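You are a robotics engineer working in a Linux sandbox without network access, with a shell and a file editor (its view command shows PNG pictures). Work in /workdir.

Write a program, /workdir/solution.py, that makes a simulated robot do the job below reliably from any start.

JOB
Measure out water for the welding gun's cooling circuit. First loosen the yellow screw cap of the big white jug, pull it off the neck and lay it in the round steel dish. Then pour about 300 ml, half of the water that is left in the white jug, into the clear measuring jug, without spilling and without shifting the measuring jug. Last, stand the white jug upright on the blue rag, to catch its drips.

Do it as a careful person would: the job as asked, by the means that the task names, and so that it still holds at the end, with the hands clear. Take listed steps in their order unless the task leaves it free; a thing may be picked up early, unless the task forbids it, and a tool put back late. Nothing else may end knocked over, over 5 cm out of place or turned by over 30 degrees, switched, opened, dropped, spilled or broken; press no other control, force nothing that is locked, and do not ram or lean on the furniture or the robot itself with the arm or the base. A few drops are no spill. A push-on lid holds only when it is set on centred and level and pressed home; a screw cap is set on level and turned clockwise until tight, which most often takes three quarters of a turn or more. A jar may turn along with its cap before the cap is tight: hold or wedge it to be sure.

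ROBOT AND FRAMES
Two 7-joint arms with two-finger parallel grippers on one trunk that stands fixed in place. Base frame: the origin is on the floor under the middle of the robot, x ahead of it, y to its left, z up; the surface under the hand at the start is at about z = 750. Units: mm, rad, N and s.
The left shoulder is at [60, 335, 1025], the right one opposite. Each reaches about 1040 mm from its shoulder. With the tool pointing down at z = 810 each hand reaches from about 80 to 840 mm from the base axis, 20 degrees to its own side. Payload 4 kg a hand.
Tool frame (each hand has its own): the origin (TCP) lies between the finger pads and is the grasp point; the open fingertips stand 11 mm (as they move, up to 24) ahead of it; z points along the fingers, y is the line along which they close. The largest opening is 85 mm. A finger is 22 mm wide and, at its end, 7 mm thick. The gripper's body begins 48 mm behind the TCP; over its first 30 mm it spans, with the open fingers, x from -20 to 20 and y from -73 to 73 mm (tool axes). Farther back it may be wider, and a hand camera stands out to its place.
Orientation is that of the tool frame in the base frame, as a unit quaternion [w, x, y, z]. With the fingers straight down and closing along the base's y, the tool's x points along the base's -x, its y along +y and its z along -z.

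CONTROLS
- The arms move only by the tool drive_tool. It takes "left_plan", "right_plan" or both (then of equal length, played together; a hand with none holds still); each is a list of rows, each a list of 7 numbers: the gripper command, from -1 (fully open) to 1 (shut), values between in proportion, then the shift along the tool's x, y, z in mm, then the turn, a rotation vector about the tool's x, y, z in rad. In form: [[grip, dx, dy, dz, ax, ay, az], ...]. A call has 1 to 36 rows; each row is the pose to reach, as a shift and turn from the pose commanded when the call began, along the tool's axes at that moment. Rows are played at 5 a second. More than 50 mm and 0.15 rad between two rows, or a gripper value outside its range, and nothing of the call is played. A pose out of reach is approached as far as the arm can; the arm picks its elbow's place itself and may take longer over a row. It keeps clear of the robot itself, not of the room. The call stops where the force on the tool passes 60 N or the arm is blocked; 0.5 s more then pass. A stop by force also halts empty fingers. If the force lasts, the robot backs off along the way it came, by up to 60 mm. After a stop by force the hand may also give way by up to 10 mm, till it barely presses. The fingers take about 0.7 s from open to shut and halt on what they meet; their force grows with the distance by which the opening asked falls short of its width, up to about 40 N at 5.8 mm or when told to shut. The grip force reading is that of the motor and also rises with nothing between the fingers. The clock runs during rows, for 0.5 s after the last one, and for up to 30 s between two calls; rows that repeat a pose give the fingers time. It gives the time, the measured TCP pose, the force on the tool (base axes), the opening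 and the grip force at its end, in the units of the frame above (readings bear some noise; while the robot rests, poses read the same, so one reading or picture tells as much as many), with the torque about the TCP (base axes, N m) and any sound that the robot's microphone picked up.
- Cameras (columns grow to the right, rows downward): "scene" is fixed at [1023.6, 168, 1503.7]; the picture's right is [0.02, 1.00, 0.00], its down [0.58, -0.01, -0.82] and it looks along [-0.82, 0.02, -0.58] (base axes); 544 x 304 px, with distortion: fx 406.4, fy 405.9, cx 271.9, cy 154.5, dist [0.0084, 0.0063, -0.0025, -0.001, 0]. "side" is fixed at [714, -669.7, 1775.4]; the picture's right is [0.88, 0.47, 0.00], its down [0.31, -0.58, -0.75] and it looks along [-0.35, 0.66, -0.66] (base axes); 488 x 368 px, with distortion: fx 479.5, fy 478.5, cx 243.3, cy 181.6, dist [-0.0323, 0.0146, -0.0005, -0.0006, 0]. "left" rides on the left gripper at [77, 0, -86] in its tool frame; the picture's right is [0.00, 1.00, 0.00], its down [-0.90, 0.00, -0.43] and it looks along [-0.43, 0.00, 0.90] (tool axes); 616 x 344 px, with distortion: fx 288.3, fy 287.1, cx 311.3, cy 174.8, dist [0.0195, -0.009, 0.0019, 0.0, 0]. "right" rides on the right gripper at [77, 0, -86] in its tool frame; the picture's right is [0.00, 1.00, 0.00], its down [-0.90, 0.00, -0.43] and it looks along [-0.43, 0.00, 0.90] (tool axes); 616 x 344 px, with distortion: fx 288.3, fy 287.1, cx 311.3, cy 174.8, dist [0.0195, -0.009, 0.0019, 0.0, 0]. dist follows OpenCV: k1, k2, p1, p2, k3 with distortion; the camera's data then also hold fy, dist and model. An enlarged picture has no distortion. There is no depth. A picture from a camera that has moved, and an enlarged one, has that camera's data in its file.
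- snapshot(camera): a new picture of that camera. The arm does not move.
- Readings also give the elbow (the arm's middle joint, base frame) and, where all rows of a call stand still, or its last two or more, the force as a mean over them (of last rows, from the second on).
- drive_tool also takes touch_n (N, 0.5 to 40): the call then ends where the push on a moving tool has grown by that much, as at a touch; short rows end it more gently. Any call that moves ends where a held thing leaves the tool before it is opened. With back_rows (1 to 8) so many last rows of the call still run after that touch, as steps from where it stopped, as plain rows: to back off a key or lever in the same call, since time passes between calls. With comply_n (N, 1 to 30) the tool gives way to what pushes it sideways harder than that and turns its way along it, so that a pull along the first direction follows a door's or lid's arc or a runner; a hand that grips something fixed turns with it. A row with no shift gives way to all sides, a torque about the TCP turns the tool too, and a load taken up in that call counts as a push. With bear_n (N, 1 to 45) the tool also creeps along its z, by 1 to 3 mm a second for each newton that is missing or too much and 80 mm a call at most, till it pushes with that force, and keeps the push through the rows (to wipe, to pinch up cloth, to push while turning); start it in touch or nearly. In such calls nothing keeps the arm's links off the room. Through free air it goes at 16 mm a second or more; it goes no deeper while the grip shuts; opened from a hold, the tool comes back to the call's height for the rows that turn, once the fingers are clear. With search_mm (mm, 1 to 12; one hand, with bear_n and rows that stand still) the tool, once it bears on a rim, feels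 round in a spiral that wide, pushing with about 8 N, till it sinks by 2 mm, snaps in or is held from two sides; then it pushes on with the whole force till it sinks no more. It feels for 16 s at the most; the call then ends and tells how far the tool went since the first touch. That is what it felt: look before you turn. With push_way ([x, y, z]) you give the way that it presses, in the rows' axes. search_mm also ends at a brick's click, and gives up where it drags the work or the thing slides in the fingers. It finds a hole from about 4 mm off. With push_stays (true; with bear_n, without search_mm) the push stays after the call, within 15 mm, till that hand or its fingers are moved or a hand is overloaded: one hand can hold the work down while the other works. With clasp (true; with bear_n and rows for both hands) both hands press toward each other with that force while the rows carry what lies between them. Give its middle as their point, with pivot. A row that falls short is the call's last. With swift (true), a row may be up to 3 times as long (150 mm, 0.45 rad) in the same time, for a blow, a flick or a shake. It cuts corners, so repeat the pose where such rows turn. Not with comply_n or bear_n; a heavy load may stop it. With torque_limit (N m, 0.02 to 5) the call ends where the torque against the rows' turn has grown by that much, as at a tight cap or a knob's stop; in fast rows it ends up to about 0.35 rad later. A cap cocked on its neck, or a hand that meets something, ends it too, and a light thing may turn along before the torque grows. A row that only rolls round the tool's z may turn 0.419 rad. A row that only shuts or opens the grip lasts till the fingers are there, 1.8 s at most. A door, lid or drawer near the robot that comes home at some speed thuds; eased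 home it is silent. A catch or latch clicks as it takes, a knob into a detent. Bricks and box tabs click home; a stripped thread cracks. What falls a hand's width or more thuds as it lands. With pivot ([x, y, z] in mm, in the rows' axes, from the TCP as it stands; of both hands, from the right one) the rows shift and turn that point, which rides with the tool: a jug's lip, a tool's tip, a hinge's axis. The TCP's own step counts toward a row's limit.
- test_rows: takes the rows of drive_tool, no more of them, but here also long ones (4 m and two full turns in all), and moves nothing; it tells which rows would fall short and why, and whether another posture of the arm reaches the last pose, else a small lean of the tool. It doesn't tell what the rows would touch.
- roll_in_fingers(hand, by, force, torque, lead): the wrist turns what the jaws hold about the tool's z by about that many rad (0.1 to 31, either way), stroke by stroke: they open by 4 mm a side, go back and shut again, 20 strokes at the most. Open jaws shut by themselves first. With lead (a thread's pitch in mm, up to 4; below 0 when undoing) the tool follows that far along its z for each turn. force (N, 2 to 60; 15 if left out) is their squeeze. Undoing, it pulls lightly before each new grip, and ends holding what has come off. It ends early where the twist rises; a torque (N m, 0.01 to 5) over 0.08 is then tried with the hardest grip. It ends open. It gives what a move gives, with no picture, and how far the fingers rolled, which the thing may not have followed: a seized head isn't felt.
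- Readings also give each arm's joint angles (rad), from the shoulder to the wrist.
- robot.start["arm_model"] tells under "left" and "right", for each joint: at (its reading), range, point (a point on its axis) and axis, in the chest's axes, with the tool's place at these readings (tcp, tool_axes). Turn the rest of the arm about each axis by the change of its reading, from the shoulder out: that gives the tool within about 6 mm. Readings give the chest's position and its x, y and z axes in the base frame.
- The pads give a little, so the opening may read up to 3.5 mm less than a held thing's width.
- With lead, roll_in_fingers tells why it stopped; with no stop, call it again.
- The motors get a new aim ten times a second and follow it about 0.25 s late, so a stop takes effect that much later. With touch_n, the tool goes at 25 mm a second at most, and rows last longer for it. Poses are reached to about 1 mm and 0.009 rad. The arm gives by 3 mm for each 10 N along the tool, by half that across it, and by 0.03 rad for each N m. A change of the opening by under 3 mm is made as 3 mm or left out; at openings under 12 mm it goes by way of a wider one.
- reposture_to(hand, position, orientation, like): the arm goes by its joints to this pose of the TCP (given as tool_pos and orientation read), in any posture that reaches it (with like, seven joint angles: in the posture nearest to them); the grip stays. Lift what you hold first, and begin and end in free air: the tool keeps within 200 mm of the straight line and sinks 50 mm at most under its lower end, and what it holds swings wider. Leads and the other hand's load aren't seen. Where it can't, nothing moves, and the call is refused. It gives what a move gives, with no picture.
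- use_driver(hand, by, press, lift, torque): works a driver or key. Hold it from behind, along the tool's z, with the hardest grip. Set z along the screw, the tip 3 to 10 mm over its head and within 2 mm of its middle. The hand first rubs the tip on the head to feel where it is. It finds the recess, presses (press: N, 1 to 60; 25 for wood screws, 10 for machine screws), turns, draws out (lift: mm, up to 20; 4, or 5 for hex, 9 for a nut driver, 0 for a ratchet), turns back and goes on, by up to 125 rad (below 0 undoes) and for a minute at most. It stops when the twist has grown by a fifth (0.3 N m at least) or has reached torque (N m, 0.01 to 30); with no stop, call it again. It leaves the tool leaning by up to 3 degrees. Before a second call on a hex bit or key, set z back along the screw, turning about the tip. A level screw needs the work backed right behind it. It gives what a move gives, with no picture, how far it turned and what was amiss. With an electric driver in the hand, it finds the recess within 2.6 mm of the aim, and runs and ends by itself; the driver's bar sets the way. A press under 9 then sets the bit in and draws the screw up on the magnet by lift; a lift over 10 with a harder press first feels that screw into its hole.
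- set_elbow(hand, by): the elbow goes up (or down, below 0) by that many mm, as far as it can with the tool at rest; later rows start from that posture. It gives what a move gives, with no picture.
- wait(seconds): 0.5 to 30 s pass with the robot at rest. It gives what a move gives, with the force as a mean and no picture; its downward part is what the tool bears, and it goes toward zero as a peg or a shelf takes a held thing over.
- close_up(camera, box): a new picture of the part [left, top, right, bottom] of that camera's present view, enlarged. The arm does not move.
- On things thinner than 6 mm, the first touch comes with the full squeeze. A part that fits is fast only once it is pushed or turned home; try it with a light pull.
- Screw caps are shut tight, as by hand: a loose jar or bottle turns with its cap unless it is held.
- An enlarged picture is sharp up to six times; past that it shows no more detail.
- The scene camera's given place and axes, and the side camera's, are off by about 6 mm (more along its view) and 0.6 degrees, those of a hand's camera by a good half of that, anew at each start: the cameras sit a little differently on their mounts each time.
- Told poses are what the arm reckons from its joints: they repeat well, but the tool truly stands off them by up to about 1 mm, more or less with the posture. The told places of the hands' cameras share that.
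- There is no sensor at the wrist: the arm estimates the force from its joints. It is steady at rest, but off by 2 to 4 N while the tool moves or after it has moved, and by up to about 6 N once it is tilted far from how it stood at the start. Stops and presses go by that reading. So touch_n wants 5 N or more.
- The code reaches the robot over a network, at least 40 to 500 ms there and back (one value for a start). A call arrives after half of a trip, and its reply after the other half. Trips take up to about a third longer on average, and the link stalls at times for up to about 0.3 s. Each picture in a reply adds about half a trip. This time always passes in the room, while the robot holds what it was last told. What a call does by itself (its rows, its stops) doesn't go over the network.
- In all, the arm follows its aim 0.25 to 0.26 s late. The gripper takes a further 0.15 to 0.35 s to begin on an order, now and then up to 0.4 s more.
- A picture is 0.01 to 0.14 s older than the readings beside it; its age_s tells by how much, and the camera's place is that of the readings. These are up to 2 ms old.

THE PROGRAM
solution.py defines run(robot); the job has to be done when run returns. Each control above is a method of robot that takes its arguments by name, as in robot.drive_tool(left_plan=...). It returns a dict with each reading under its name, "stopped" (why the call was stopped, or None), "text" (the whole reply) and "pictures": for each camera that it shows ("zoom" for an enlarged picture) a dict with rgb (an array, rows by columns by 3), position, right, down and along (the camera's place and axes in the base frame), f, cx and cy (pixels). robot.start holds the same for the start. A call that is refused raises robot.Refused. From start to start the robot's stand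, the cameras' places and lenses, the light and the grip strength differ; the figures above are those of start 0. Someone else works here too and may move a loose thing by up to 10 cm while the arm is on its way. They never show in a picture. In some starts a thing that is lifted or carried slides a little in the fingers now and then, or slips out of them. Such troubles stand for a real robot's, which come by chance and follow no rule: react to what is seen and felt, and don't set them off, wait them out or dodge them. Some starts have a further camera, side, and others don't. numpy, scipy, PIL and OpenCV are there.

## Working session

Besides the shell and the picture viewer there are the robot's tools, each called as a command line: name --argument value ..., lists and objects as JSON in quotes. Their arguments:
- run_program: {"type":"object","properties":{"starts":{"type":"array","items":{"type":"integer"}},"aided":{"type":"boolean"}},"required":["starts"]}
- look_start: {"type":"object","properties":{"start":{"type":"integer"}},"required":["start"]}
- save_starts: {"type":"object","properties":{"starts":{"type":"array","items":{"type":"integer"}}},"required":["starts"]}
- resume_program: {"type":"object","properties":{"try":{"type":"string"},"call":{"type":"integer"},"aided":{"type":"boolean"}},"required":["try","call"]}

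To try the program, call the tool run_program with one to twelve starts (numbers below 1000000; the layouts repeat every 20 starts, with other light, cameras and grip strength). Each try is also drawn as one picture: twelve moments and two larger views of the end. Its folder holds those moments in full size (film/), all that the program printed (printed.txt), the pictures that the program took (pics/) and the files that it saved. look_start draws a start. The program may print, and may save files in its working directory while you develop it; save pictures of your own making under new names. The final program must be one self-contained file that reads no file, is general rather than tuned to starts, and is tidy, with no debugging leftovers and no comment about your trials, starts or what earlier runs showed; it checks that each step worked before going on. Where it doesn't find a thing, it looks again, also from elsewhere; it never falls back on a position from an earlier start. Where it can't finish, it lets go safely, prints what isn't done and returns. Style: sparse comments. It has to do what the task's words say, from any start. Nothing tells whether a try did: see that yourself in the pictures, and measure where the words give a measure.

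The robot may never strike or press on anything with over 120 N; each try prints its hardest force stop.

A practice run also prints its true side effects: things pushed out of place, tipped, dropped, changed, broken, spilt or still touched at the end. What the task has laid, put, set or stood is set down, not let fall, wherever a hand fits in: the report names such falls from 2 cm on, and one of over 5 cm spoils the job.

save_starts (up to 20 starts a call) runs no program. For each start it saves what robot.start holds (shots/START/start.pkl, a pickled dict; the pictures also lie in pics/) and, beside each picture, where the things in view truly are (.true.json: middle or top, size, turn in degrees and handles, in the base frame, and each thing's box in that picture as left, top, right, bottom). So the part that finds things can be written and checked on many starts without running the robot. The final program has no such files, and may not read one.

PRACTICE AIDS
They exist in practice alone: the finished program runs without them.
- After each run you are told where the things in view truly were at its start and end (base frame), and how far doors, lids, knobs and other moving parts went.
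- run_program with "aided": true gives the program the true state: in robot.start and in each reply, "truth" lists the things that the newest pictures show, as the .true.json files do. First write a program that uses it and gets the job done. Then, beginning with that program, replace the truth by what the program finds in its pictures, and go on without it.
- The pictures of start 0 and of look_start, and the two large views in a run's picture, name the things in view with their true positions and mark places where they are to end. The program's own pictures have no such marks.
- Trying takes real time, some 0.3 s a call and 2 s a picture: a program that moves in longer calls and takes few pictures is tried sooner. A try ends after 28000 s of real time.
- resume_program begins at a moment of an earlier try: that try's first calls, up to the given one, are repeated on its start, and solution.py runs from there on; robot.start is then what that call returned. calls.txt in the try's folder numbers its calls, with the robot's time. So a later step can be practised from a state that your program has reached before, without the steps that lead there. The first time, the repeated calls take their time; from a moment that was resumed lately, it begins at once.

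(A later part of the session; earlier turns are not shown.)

run_program --starts '[73011,83513,94015,104516,115018,125519]'

```text
start 73011: the program ran to its end; ended at 233 s after 121 calls; force stops 0; side effects: none; picture: runs/044_start73011/film.png
truly, at the start (base frame, mm): deionised water jug middle [400.0, 100.0, 884.0], turned -90.0 degrees; measuring jug middle [395.0, 380.0, 822.0], turned 0.0 degrees; shop rag middle [363.0, -142.0, 753.0], its own corners [[266.0, -48.0, 753.0], [267.0, -233.0, 753.0], [453.0, -233.0, 755.0], [453.0, -48.0, 753.0]], 100% lying open; lid middle [400.0, 100.0, 1010.0], turned -90.0 degrees; wire brush middle [525.0, 470.0, 770.0], turned -86.0 degrees; reinforcing bracket middle [556.0, 258.0, 775.0], turned -86.0 degrees; marker pen middle [518.0, -140.0, 759.0], turned -95.0 degrees; worn electrode cap middle [580.0, -35.0, 761.0], turned -90.0 degrees; reinforcing bracket middle [560.0, 42.0, 775.0], turned -83.0 degrees; worn electrode cap middle [580.0, -125.0, 761.0], turned -90.0 degrees; worn electrode cap middle [600.0, -80.0, 761.0], turned -90.0 degrees; reinforcing bracket middle [560.0, 186.0, 775.0], turned -96.0 degrees; reinforcing bracket middle [556.0, 114.0, 775.0], turned -88.0 degrees; parts dish middle [370.0, 580.0, 771.0], turned -90.0 degrees; blue bracket tray middle [560.0, 150.0, 759.0], turned -90.0 degrees
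truly, at the end (base frame, mm): deionised water jug middle [364.0, -141.0, 888.0], turned 0.0 degrees; measuring jug middle [395.0, 380.0, 822.0], turned 0.0 degrees; shop rag middle [361.0, -142.0, 753.0], its own corners [[265.0, -48.0, 753.0], [266.0, -233.0, 753.0], [452.0, -233.0, 755.0], [451.0, -48.0, 753.0]], 100% lying open; marker pen middle [518.0, -140.0, 759.0], turned -95.0 degrees; worn electrode cap middle [580.0, -125.0, 761.0], turned -90.0 degrees; worn electrode cap middle [600.0, -80.0, 761.0], turned -90.0 degrees; worn electrode cap middle [580.0, -35.0, 761.0], turned -90.0 degrees; clamp switch middle [391.0, -530.0, 839.0], turned to 0.0 degrees (shut 0.0, open 60.0); blue reset button middle [305.0, -530.0, 834.0], slid to -0.0 (shut 0.0, open 4.0); reinforcing bracket middle [560.0, 42.0, 775.0], turned -83.0 degrees; weld switch middle [391.0, -605.0, 839.0], turned to 0.0 degrees (shut 0.0, open 60.0); zero count button middle [305.0, -605.0, 834.0], slid to -0.0 (shut 0.0, open 4.0); reinforcing bracket middle [556.0, 114.0, 775.0], turned -88.0 degrees; program dial middle [391.0, -680.0, 839.0], turned to 0.0 degrees (shut 0.0, open 90.0)
truly, parts that move: clamp switch turns from 0 (shut) to 60 (open) degrees: 0 at the start, 0 to 0 on the way, 0 at the end; blue reset button slides from 0 (shut) to 4 (open) mm: -0 at the start, -0 to -0 on the way, -0 at the end; yellow toggle lever turns from 0 (shut) to 60 (open) degrees: -0.1 at the start, -0.1 to -0.1 on the way, -0.1 at the end; green cooling water valve turns from 0 (shut) to 90 (open) degrees: 0 at the start, 0 to 0 on the way, 0 at the end; blue air valve turns from 0 (shut) to 90 (open) degrees: 0 at the start, 0 to 0 on the way, 0 at the end; weld switch turns from 0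 (shut) to 60 (open) degrees: 0 at the start, 0 to 0 on the way, 0 at the end; zero count button slides from 0 (shut) to 4 (open) mm: -0 at the start, -0 to -0 on the way, -0 at the end; program dial turns from 0 (shut) to 90 (open) degrees: 0 at the start, 0 to 0 on the way, 0 at the end
Done, with about 295 ml in the measuring jug.

start 83513: the program ran to its end; ended at 222 s after 134 calls; force stops 0; side effects: none; picture: runs/044_start83513/film.png
truly, at the start (base frame, mm): deionised water jug middle [400.0, 100.0, 884.0], turned -90.0 degrees; measuring jug middle [395.0, 380.0, 822.0], turned 0.0 degrees; shop rag middle [363.0, -142.0, 753.0], its own corners [[266.0, -48.0, 753.0], [267.0, -233.0, 753.0], [453.0, -233.0, 755.0], [453.0, -48.0, 753.0]], 100% lying open; lid middle [400.0, 100.0, 1010.0], turned -90.0 degrees; marker pen middle [518.0, -140.0, 759.0], turned -95.0 degrees; worn electrode cap middle [580.0, -125.0, 761.0], turned -90.0 degrees; worn electrode cap middle [580.0, -35.0, 761.0], turned -90.0 degrees; worn electrode cap middle [600.0, -80.0, 761.0], turned -90.0 degrees; reinforcing bracket middle [560.0, 42.0, 775.0], turned -83.0 degrees; reinforcing bracket middle [556.0, 114.0, 775.0], turned -88.0 degrees
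truly, at the end (base frame, mm): deionised water jug middle [360.0, -143.0, 888.0], turned 5.0 degrees; measuring jug middle [395.0, 380.0, 822.0], turned 0.0 degrees; shop rag middle [360.0, -142.0, 753.0], its own corners [[264.0, -47.0, 753.0], [265.0, -233.0, 753.0], [451.0, -233.0, 755.0], [450.0, -48.0, 753.0]], 100% lying open; marker pen middle [518.0, -140.0, 759.0], turned -95.0 degrees; worn electrode cap middle [580.0, -125.0, 761.0], turned -90.0 degrees; worn electrode cap middle [600.0, -80.0, 761.0], turned -90.0 degrees; worn electrode cap middle [580.0, -35.0, 761.0], turned -90.0 degrees; clamp switch middle [391.0, -530.0, 839.0], turned to 0.0 degrees (shut 0.0, open 60.0); blue reset button middle [305.0, -530.0, 834.0], slid to -0.0 (shut 0.0, open 4.0); reinforcing bracket middle [560.0, 42.0, 775.0], turned -83.0 degrees; weld switch middle [391.0, -605.0, 839.0], turned to 0.0 degrees (shut 0.0, open 60.0); zero count button middle [305.0, -605.0, 834.0], slid to -0.0 (shut 0.0, open 4.0); reinforcing bracket middle [556.0, 114.0, 775.0], turned -88.0 degrees; blue bracket tray middle [560.0, 150.0, 759.0], turned -90.0 degrees
truly, parts that move: clamp switch turns from 0 (shut) to 60 (open) degrees: 0 at the start, 0 to 0 on the way, 0 at the end; blue reset button slides from 0 (shut) to 4 (open) mm: -0 at the start, -0 to -0 on the way, -0 at the end; yellow toggle lever turns from 0 (shut) to 60 (open) degrees: -0.1 at the start, -0.1 to -0.1 on the way, -0.1 at the end; green cooling water valve turns from 0 (shut) to 90 (open) degrees: 0 at the start, 0 to 0 on the way, 0 at the end; blue air valve turns from 0 (shut) to 90 (open) degrees: 0 at the start, 0 to 0 on the way, 0 at the end; weld switch turns from 0 (shut) to 60 (open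) degrees: 0 at the start, 0 to 0 on the way, 0 at the end; zero count button slides from 0 (shut) to 4 (open) mm: -0 at the start, -0 to -0 on the way, -0 at the end
Done, with about 290 ml in the measuring jug.

start 94015: the program ran to its end; ended at 260 s after 129 calls; force stops 0; side effects: none; picture: runs/044_start94015/film.png
truly, at the start (base frame, mm): deionised water jug middle [400.0, 100.0, 884.0], turned -90.0 degrees; measuring jug middle [395.0, 380.0, 822.0], turned 0.0 degrees; shop rag middle [363.0, -142.0, 753.0], its own corners [[266.0, -48.0, 753.0], [267.0, -233.0, 753.0], [453.0, -233.0, 755.0], [453.0, -48.0, 753.0]], 100% lying open; lid middle [400.0, 100.0, 1010.0], turned -90.0 degrees; marker pen middle [518.0, -140.0, 759.0], turned -95.0 degrees; reinforcing bracket middle [560.0, 42.0, 775.0], turned -83.0 degrees; worn electrode cap middle [580.0, -35.0, 761.0], turned -90.0 degrees; worn electrode cap middle [580.0, -125.0, 761.0], turned -90.0 degrees; worn electrode cap middle [600.0, -80.0, 761.0], turned -90.0 degrees; reinforcing bracket middle [556.0, 114.0, 775.0], turned -88.0 degrees
truly, at the end (base frame, mm): deionised water jug middle [359.0, -130.0, 888.0], turned -1.0 degrees; measuring jug middle [395.0, 380.0, 822.0], turned 0.0 degrees; shop rag middle [362.0, -143.0, 753.0], its own corners [[266.0, -48.0, 753.0], [267.0, -234.0, 753.0], [453.0, -234.0, 755.0], [452.0, -48.0, 753.0]], 100% lying open; marker pen middle [518.0, -140.0, 759.0], turned -95.0 degrees; worn electrode cap middle [580.0, -125.0, 761.0], turned -90.0 degrees; worn electrode cap middle [600.0, -80.0, 761.0], turned -90.0 degrees; worn electrode cap middle [580.0, -35.0, 761.0], turned -90.0 degrees; clamp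 switch middle [391.0, -530.0, 839.0], turned to 0.0 degrees (shut 0.0, open 60.0); blue reset button middle [305.0, -530.0, 834.0], slid to -0.0 (shut 0.0, open 4.0); reinforcing bracket middle [560.0, 42.0, 775.0], turned -83.0 degrees; weld switch middle [391.0, -605.0, 839.0], turned to 0.0 degrees (shut 0.0, open 60.0); zero count button middle [305.0, -605.0, 834.0], slid to -0.0 (shut 0.0, open 4.0); reinforcing bracket middle [556.0, 114.0, 775.0], turned -88.0 degrees; program dial middle [391.0, -680.0, 839.0], turned to 0.0 degrees (shut 0.0, open 90.0)
truly, parts that move: clamp switch turns from 0 (shut) to 60 (open) degrees: 0 at the start, 0 to 0 on the way, 0 at the end; blue reset button slides from 0 (shut) to 4 (open) mm: -0 at the start, -0 to -0 on the way, -0 at the end; yellow toggle lever turns from 0 (shut) to 60 (open) degrees: -0.1 at the start, -0.1 to -0.1 on the way, -0.1 at the end; green cooling water valve turns from 0 (shut) to 90 (open) degrees: 0 at the start, 0 to 0 on the way, 0 at the end; blue air valve turns from 0 (shut) to 90 (open) degrees: 0 at the start, 0 to 0 on the way, 0 at the end; weld switch turns from 0 (shut) to 60 (open) degrees: 0 at the start, 0 to 0 on the way, 0 at the end; zero count button slides from 0 (shut) to 4 (open) mm: -0 at the start, -0 to -0 on the way, -0 at the end; program dial turns from 0 (shut) to 90 (open) degrees: 0 at the start, 0 to 0 on the way, 0 at the end
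Done, with about 310 ml in the measuring jug.

start 104516: the program ran to its end; ended at 240 s after 123 calls; force stops 0; side effects: none; picture: runs/044_start104516/film.png
truly, at the start (base frame, mm): deionised water jug middle [450.0, 100.0, 884.0], turned -90.0 degrees; measuring jug middle [445.0, 380.0, 822.0], turned 0.0 degrees; shop rag middle [413.0, -142.0, 753.0], its own corners [[316.0, -48.0, 753.0], [317.0, -233.0, 753.0], [503.0, -233.0, 755.0], [503.0, -48.0, 753.0]], 100% lying open; lid middle [450.0, 100.0, 1010.0], turned -90.0 degrees; marker pen middle [568.0, -140.0, 759.0], turned -95.0 degrees; reinforcing bracket middle [610.0, 42.0, 775.0], turned -83.0 degrees; worn electrode cap middle [630.0, -35.0, 761.0], turned -90.0 degrees
truly, at the end (base frame, mm): deionised water jug middle [409.0, -130.0, 888.0], turned -2.0 degrees; measuring jug middle [445.0, 380.0, 822.0], turned 0.0 degrees; shop rag middle [412.0, -142.0, 753.0], its own corners [[316.0, -48.0, 753.0], [317.0, -233.0, 753.0], [503.0, -233.0, 755.0], [502.0, -48.0, 753.0]], 100% lying open; marker pen middle [568.0, -140.0, 759.0], turned -95.0 degrees; worn electrode cap middle [630.0, -125.0, 761.0], turned -90.0 degrees; worn electrode cap middle [650.0, -80.0, 761.0], turned -90.0 degrees; worn electrode cap middle [630.0, -35.0, 761.0], turned -90.0 degrees; clamp switch middle [441.0, -530.0, 839.0], turned to 0.0 degrees (shut 0.0, open 60.0); blue reset button middle [355.0, -530.0, 834.0], slid to -0.0 (shut 0.0, open 4.0); reinforcing bracket middle [610.0, 42.0, 775.0], turned -83.0 degrees; weld switch middle [441.0, -605.0, 839.0], turned to 0.0 degrees (shut 0.0, open 60.0); zero count button middle [355.0, -605.0, 834.0], slid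 to -0.0 (shut 0.0, open 4.0); reinforcing bracket middle [606.0, 114.0, 775.0], turned -88.0 degrees
truly, parts that move: clamp switch turns from 0 (shut) to 60 (open) degrees: 0 at the start, 0 to 0 on the way, 0 at the end; blue reset button slides from 0 (shut) to 4 (open) mm: -0 at the start, -0 to -0 on the way, -0 at the end; yellow toggle lever turns from 0 (shut) to 60 (open) degrees: -0.1 at the start, -0.1 to -0.1 on the way, -0.1 at the end; blue air valve turns from 0 (shut) to 90 (open) degrees: 0 at the start, 0 to 0 on the way, 0 at the end; weld switch turns from 0 (shut) to 60 (open) degrees: 0 at the start, 0 to 0 on the way, 0 at the end; zero count button slides from 0 (shut) to 4 (open) mm: -0 at the start, -0 to -0 on the way, -0 at the end; program dial turns from 0 (shut) to 90 (open) degrees: 0 at the start, 0 to 0 on the way, 0 at the end
Done, with about 278 ml in the measuring jug.

start 115018: the program ran to its end; ended at 305 s after 165 calls; force stops 0; side effects: none; picture: runs/044_start115018/film.png
truly, at the start (base frame, mm): deionised water jug middle [450.0, 100.0, 884.0], turned -90.0 degrees; measuring jug middle [445.0, 380.0, 822.0], turned 0.0 degrees; shop rag middle [413.0, -142.0, 753.0], its own corners [[316.0, -48.0, 753.0], [317.0, -233.0, 753.0], [503.0, -233.0, 755.0], [503.0, -48.0, 753.0]], 100% lying open; lid middle [450.0, 100.0, 1010.0], turned -90.0 degrees
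truly, at the end (base frame, mm): deionised water jug middle [410.0, -139.0, 888.0], turned 0.0 degrees; measuring jug middle [445.0, 380.0, 822.0], turned 0.0 degrees; shop rag middle [412.0, -142.0, 753.0], its own corners [[315.0, -48.0, 753.0], [317.0, -233.0, 753.0], [502.0, -233.0, 755.0], [502.0, -48.0, 753.0]], 100% lying open; marker pen middle [568.0, -140.0, 759.0], turned -95.0 degrees; worn electrode cap middle [630.0, -125.0, 761.0], turned -90.0 degrees; worn electrode cap middle [650.0, -80.0, 761.0], turned -90.0 degrees; worn electrode cap middle [630.0, -35.0, 761.0], turned -90.0 degrees; clamp switch middle [441.0, -530.0, 839.0], turned to 0.0 degrees (shut 0.0, open 60.0); blue reset button middle [355.0, -530.0, 834.0], slid to -0.0 (shut 0.0, open 4.0); reinforcing bracket middle [610.0, 42.0, 775.0], turned -83.0 degrees; weld switch middle [441.0, -605.0, 839.0], turned to 0.0 degrees (shut 0.0, open 60.0); zero count button middle [355.0, -605.0, 834.0], slid to -0.0 (shut 0.0, open 4.0); reinforcing bracket middle [606.0, 114.0, 775.0], turned -88.0 degrees; program dial middle [441.0, -680.0, 839.0], turned to 0.0 degrees (shut 0.0, open 90.0)
truly, parts that move: clamp switch turns from 0 (shut) to 60 (open) degrees: 0 at the start, 0 to 0 on the way, 0 at the end; blue reset button slides from 0 (shut) to 4 (open) mm: -0 at the start, -0 to -0 on the way, -0 at the end; yellow toggle lever turns from 0 (shut) to 60 (open) degrees: -0.1 at the start, -0.1 to -0.1 on the way, -0.1 at the end; green cooling water valve turns from 0 (shut) to 90 (open) degrees: 0 at the start, 0 to 0 on the way, 0 at the end; blue air valve turns from 0 (shut) to 90 (open) degrees: 0 at the start, 0 to 0 on the way, 0 at the end; weld switch turns from 0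 (shut) to 60 (open) degrees: 0 at the start, 0 to 0 on the way, 0 at the end; zero count button slides from 0 (shut) to 4 (open) mm: -0 at the start, -0 to -0 on the way, -0 at the end; program dial turns from 0 (shut) to 90 (open) degrees: 0 at the start, 0 to 0 on the way, 0 at the end
Setback: the white jug has slid too far in the fingers
Done, with about 289 ml in the measuring jug.

start 125519: the program ran to its end; ended at 245 s after 123 calls; force stops 0; side effects: none; picture: runs/044_start125519/film.png
truly, at the start (base frame, mm): deionised water jug middle [400.0, 100.0, 884.0], turned -90.0 degrees; measuring jug middle [395.0, 380.0, 822.0], turned 0.0 degrees; shop rag middle [363.0, -142.0, 753.0], its own corners [[266.0, -48.0, 753.0], [267.0, -233.0, 753.0], [453.0, -233.0, 755.0], [453.0, -48.0, 753.0]], 100% lying open; lid middle [400.0, 100.0, 1010.0], turned -90.0 degrees; marker pen middle [518.0, -140.0, 759.0], turned -95.0 degrees; worn electrode cap middle [580.0, -35.0, 761.0], turned -90.0 degrees; reinforcing bracket middle [560.0, 42.0, 775.0], turned -83.0 degrees; worn electrode cap middle [580.0, -125.0, 761.0], turned -90.0 degrees
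truly, at the end (base frame, mm): deionised water jug middle [363.0, -141.0, 888.0], turned 1.0 degrees; measuring jug middle [395.0, 380.0, 822.0], turned 0.0 degrees; shop rag middle [361.0, -142.0, 753.0], its own corners [[265.0, -47.0, 753.0], [266.0, -233.0, 753.0], [452.0, -233.0, 755.0], [451.0, -48.0, 753.0]], 100% lying open; marker pen middle [518.0, -140.0, 759.0], turned -95.0 degrees; worn electrode cap middle [580.0, -125.0, 761.0], turned -90.0 degrees; worn electrode cap middle [600.0, -80.0, 761.0], turned -90.0 degrees; worn electrode cap middle [580.0, -35.0, 761.0], turned -90.0 degrees; clamp switch middle [391.0, -530.0, 839.0], turned to 0.0 degrees (shut 0.0, open 60.0); blue reset button middle [305.0, -530.0, 834.0], slid to -0.0 (shut 0.0, open 4.0); reinforcing bracket middle [560.0, 42.0, 775.0], turned -83.0 degrees; weld switch middle [391.0, -605.0, 839.0], turned to 0.0 degrees (shut 0.0, open 60.0); zero count button middle [305.0, -605.0, 834.0], slid to -0.0 (shut 0.0, open 4.0); reinforcing bracket middle [556.0, 114.0, 775.0], turned -88.0 degrees; program dial middle [391.0, -680.0, 839.0], turned to 0.0 degrees (shut 0.0, open 90.0)
truly, parts that move: yellow toggle lever turns from 0 (shut) to 60 (open) degrees: -0.1 at the start, -0.1 to -0.1 on the way, -0.1 at the end; green cooling water valve turns from 0 (shut) to 90 (open) degrees: 0 at the start, 0 to 0 on the way, 0 at the end; blue air valve turns from 0 (shut) to 90 (open) degrees: 0 at the start, 0 to 0 on the way, 0 at the end; clamp switch turns from 0 (shut) to 60 (open) degrees: 0 at the start, 0 to 0 on the way, 0 at the end; blue reset button slides from 0 (shut) to 4 (open) mm: -0 at the start, -0 to -0 on the way, -0 at the end; weld switch turns from 0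 (shut) to 60 (open) degrees: 0 at the start, 0 to 0 on the way, 0 at the end; zero count button slides from 0 (shut) to 4 (open) mm: -0 at the start, -0 to -0 on the way, -0 at the end; program dial turns from 0 (shut) to 90 (open) degrees: 0 at the start, 0 to 0 on the way, 0 at the end
Done, with about 308 ml in the measuring jug.
```

```bash
cd /workdir && cat chk.py && python3 chk.py 043_start10001 043_start20502 043_start31003 043_start41504 043_start52005 043_start62506 && cp v/a.png v/chk043.png
```

```text
import json,sys,glob
exec(open('src/a_geo.py').read()+open('src/b_see.py').read())
def LOG(*a): pass
rows=[]
for d in sys.argv[1:]:
    vs=[]
    for f in sorted(glob.glob(f'runs/{d}/pics/*_left.png'))[1:]:
        c=json.load(open(f[:-4]+'.json')); c['rgb']=cv2.imread(f)[:,:,::-1]; v=View(c); v.rgb=c['rgb']; vs.append(v)
    cup={0:[430,430],1:[430,380],2:[380,380]}[int(d.split('start')[1])%20%3]; cup=at_height(np.array(cup,float),0)
    dish=[v for v in vs if v.place[1]>520 and v.axes[2,2]<-.8 and v.place[2]>1050][-1]
    side=[v for v in vs if 950<v.place[2]<1050 and v.place[1]>cup[1]+100 and v.axes[2,2]>-.5][-1]
    rag=vs[-1]
    def crop(v,P,w,h,sc):
        u=v.pixel(P).astype(int); im=cv2.resize(v.rgb[:,:,::-1],None,fx=sc,fy=sc,interpolation=cv2.INTER_CUBIC)
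        return im,u
    def cut(im,u,sc,W,H):
        im=cv2.copyMakeBorder(im,H,H,W,W,cv2.BORDER_CONSTANT); x,y=int(u[0]*sc)+W//2,int(u[1]*sc)+H//2
        return im[y:y+H,x:x+W].copy()
    im,u=crop(dish,cup+[-10,200,20],0,0,1.4); a=cut(im,u,1.4,300,330)
    sc=4.5; im,u=crop(side,cup+35*Z,0,0,sc); im=cv2.convertScaleAbs(im,alpha=1.6)
    fl=search(lambda p: side.ring(p+CUP_FLOOR*Z,CUP_FLOOR_RADIUS),cup,(9,9,0),1.5)[0]
    for ml,col in ((250,(255,255,0)),(300,(0,255,0)),(350,(0,255,255))):
        h=np.interp(ml,CUP_SCALE[1],CUP_SCALE[0]); r=np.interp(h,[4,144],[48.5,58.3])
        for q in side.pixel(fl+h*Z+r*toward(bearing(fl-side.place)+np.array([-75,-60,-30,0,30,60,75]))): cv2.circle(im,tuple(((q+.5)*sc).astype(int)),1,col,-1)
    b=cut(im,u,sc,400,330)[::-1,::-1].copy()
    im,u=crop(rag,cup+[-20,-520,60],0,0,1.5); c=cut(im,u,1.5,330,330)
    cv2.putText(a,d,(4,18),0,.6,(0,255,0),2); rows.append(np.hstack([a,b,c]))
cv2.imwrite('v/a.png',np.vstack(rows))
```

View /workdir/v/chk043.png

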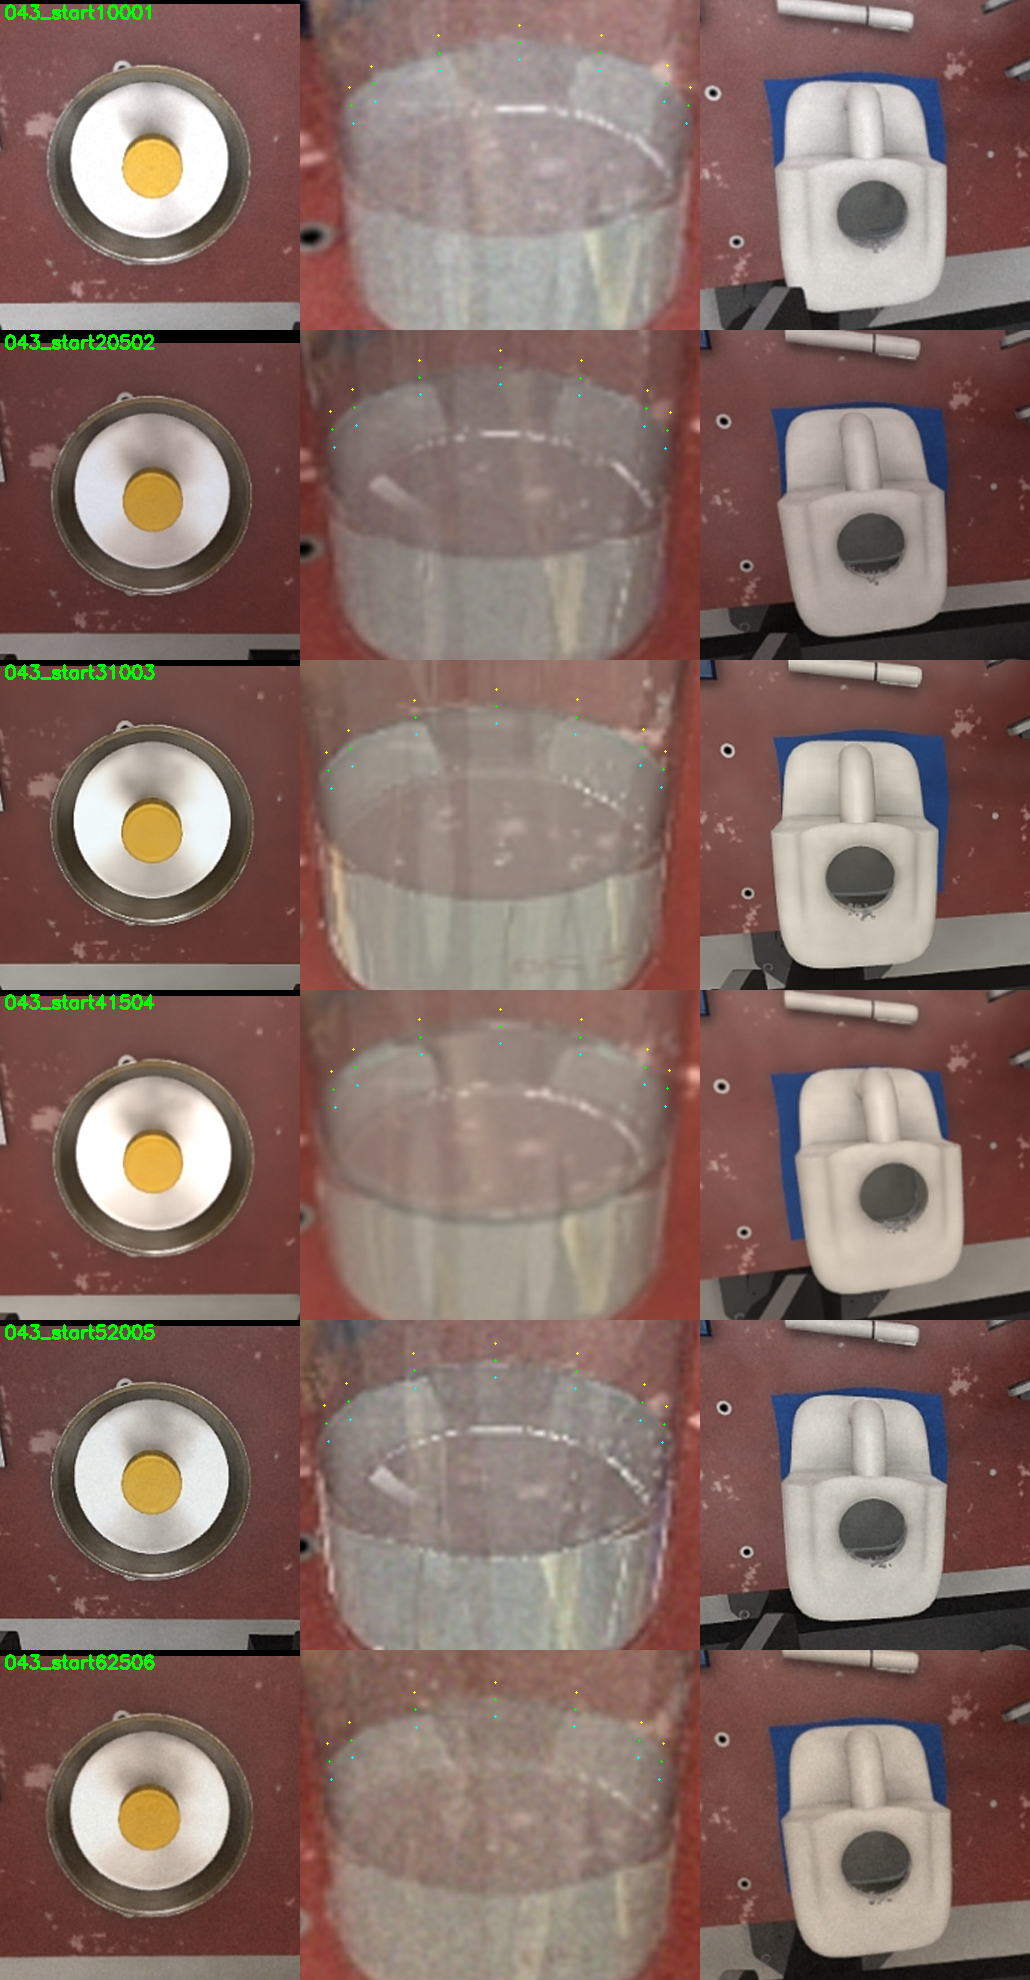

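```bash
cd /workdir && python3 chk.py 044_start73011 044_start83513 044_start94015 044_start104516 044_start115018 044_start125519 && cp v/a.png v/chk044.png; cp solution.py final_v2.py; cmp solution.py runs/044_start125519/solution.py && echo same; grep -n "#" solution.py; grep -nE "open\(|pickle|truth|LOG" solution.py
```

```text
same
13:# Sizes in mm. Jug frame: origin under the neck, x away from the handle, z up.
17:# The water in ml that the jug keeps at a tilt in degrees.
92:# The bar is taken from the side, so that the pads bear the jug's tipping moment.
94:# Under the jug's weight the pads give by about this much.
416:# Hand poses with their joint angles. For pouring the right wrist bends the other way, to keep the elbow off the trunk.
497:        # Seen from two sides, the cap shows how the camera sits on its mount.
547:        # A jug that has slid in the fingers still hangs on them by the top of its handle.
611:        # The way to the dish leads round the measuring jug, not over it.
671:        # The farther the measuring jug stands, the more the white jug points away, to spare the shoulder.
748:            # A jug that keeps sliding down to the top of its handle is poured from as it hangs.
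782:                # The aim lies midway between the amount asked for and half of what the tilt shows there was.
```

View /workdir/v/chk044.png

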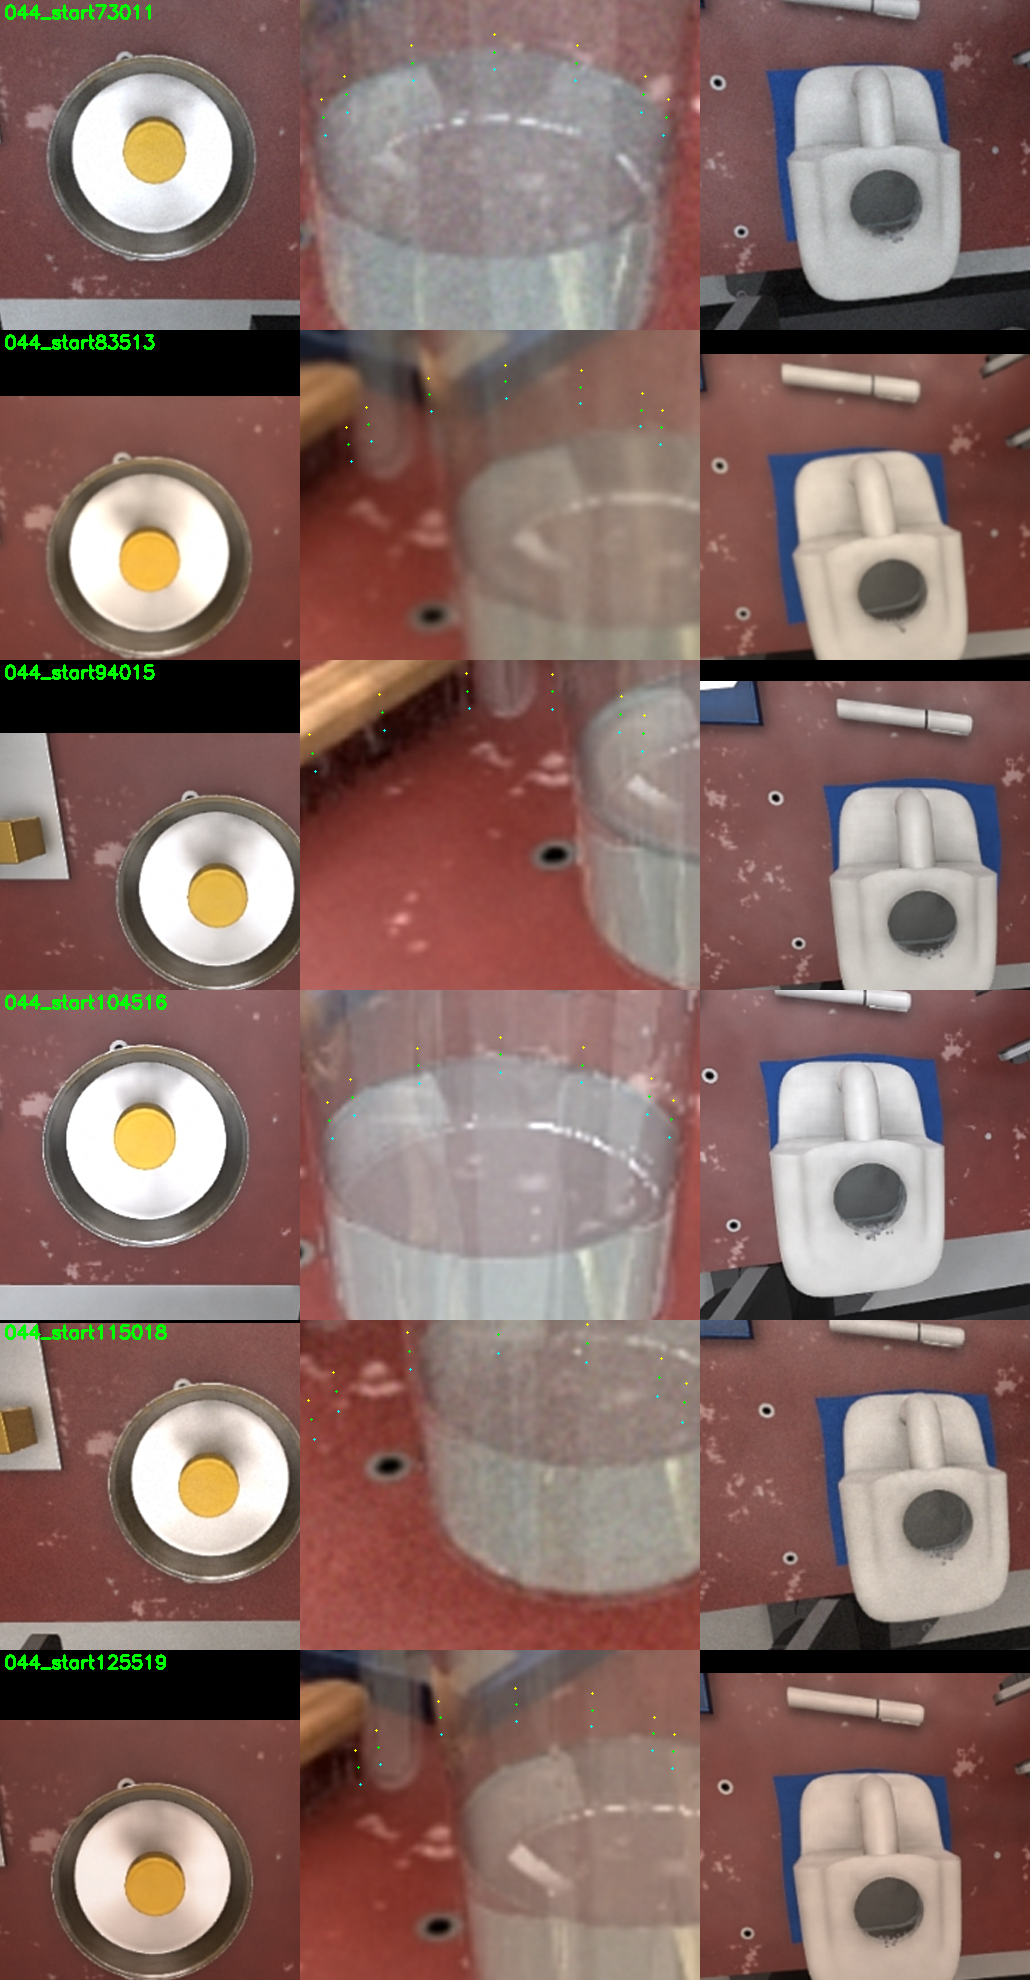

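View /workdir/runs/044_start115018/film.png

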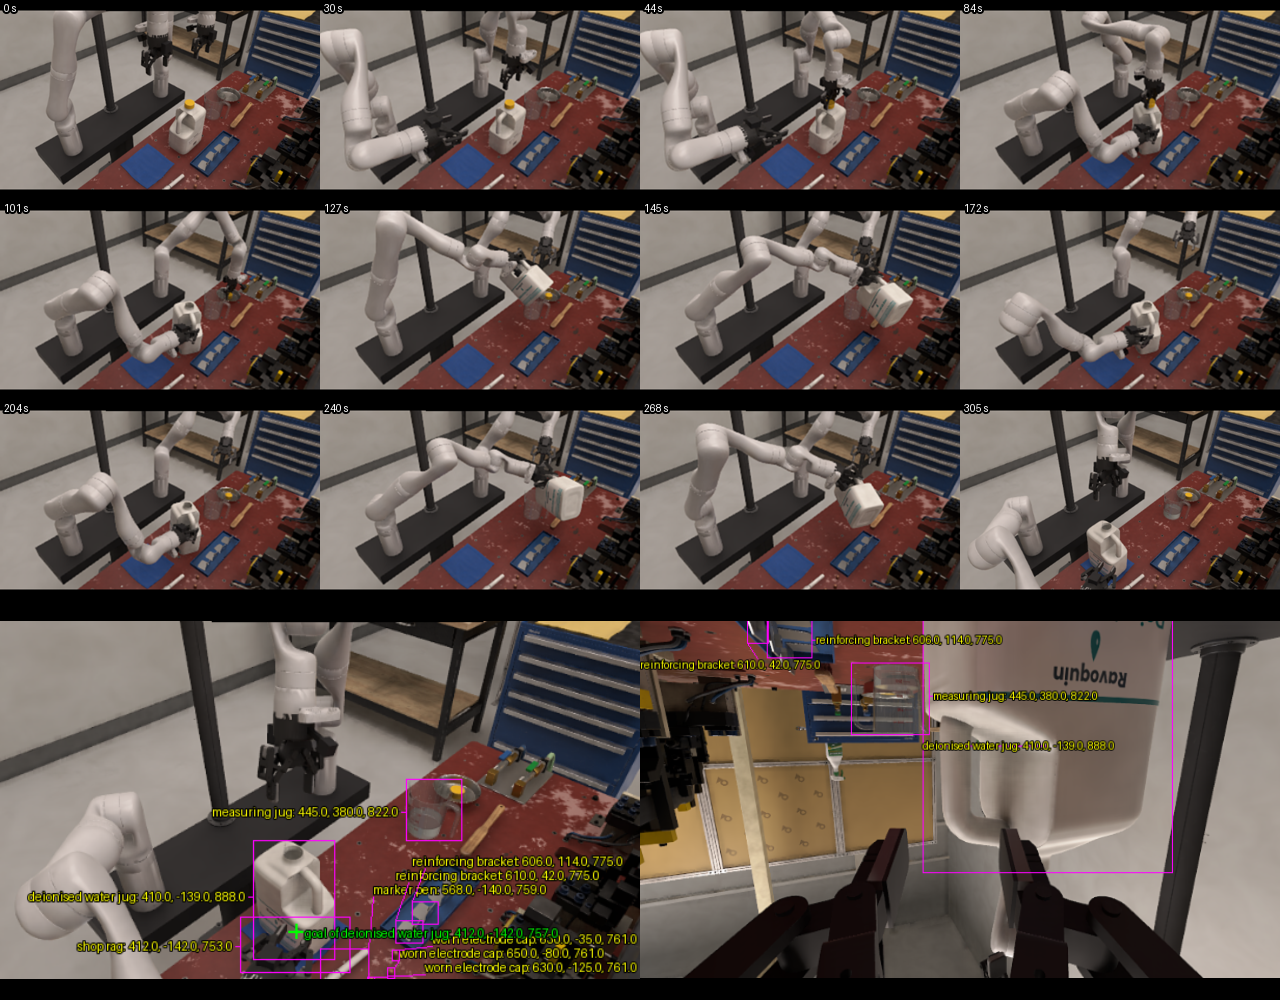

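```bash
cd /workdir && sed -i "s/cup={0:\[430,430\],1:\[430,380\],2:\[380,380\]}\[int(d.split('start')\[1\])%20%3\]/cup={83513:[380,380],94015:[380,380],115018:[430,380],125519:[380,380]}[int(d.split('start')[1])]/" chk.py && python3 chk.py 044_start83513 044_start94015 044_start115018 044_start125519 && cp v/a.png v/chk044b.png
```

```text
(no output)
```

View /workdir/v/chk044b.png

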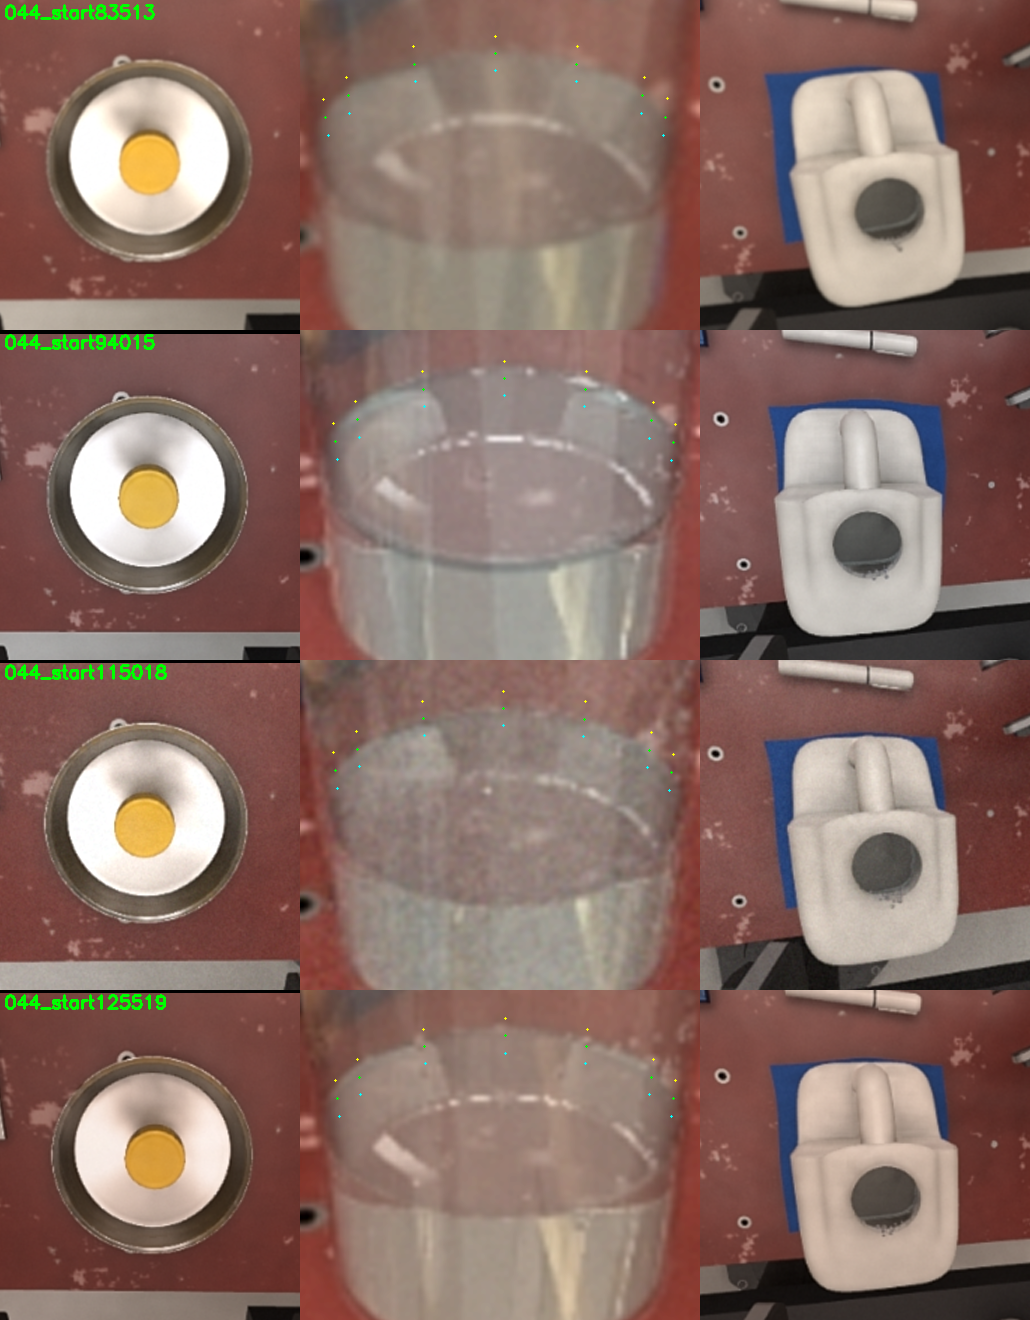

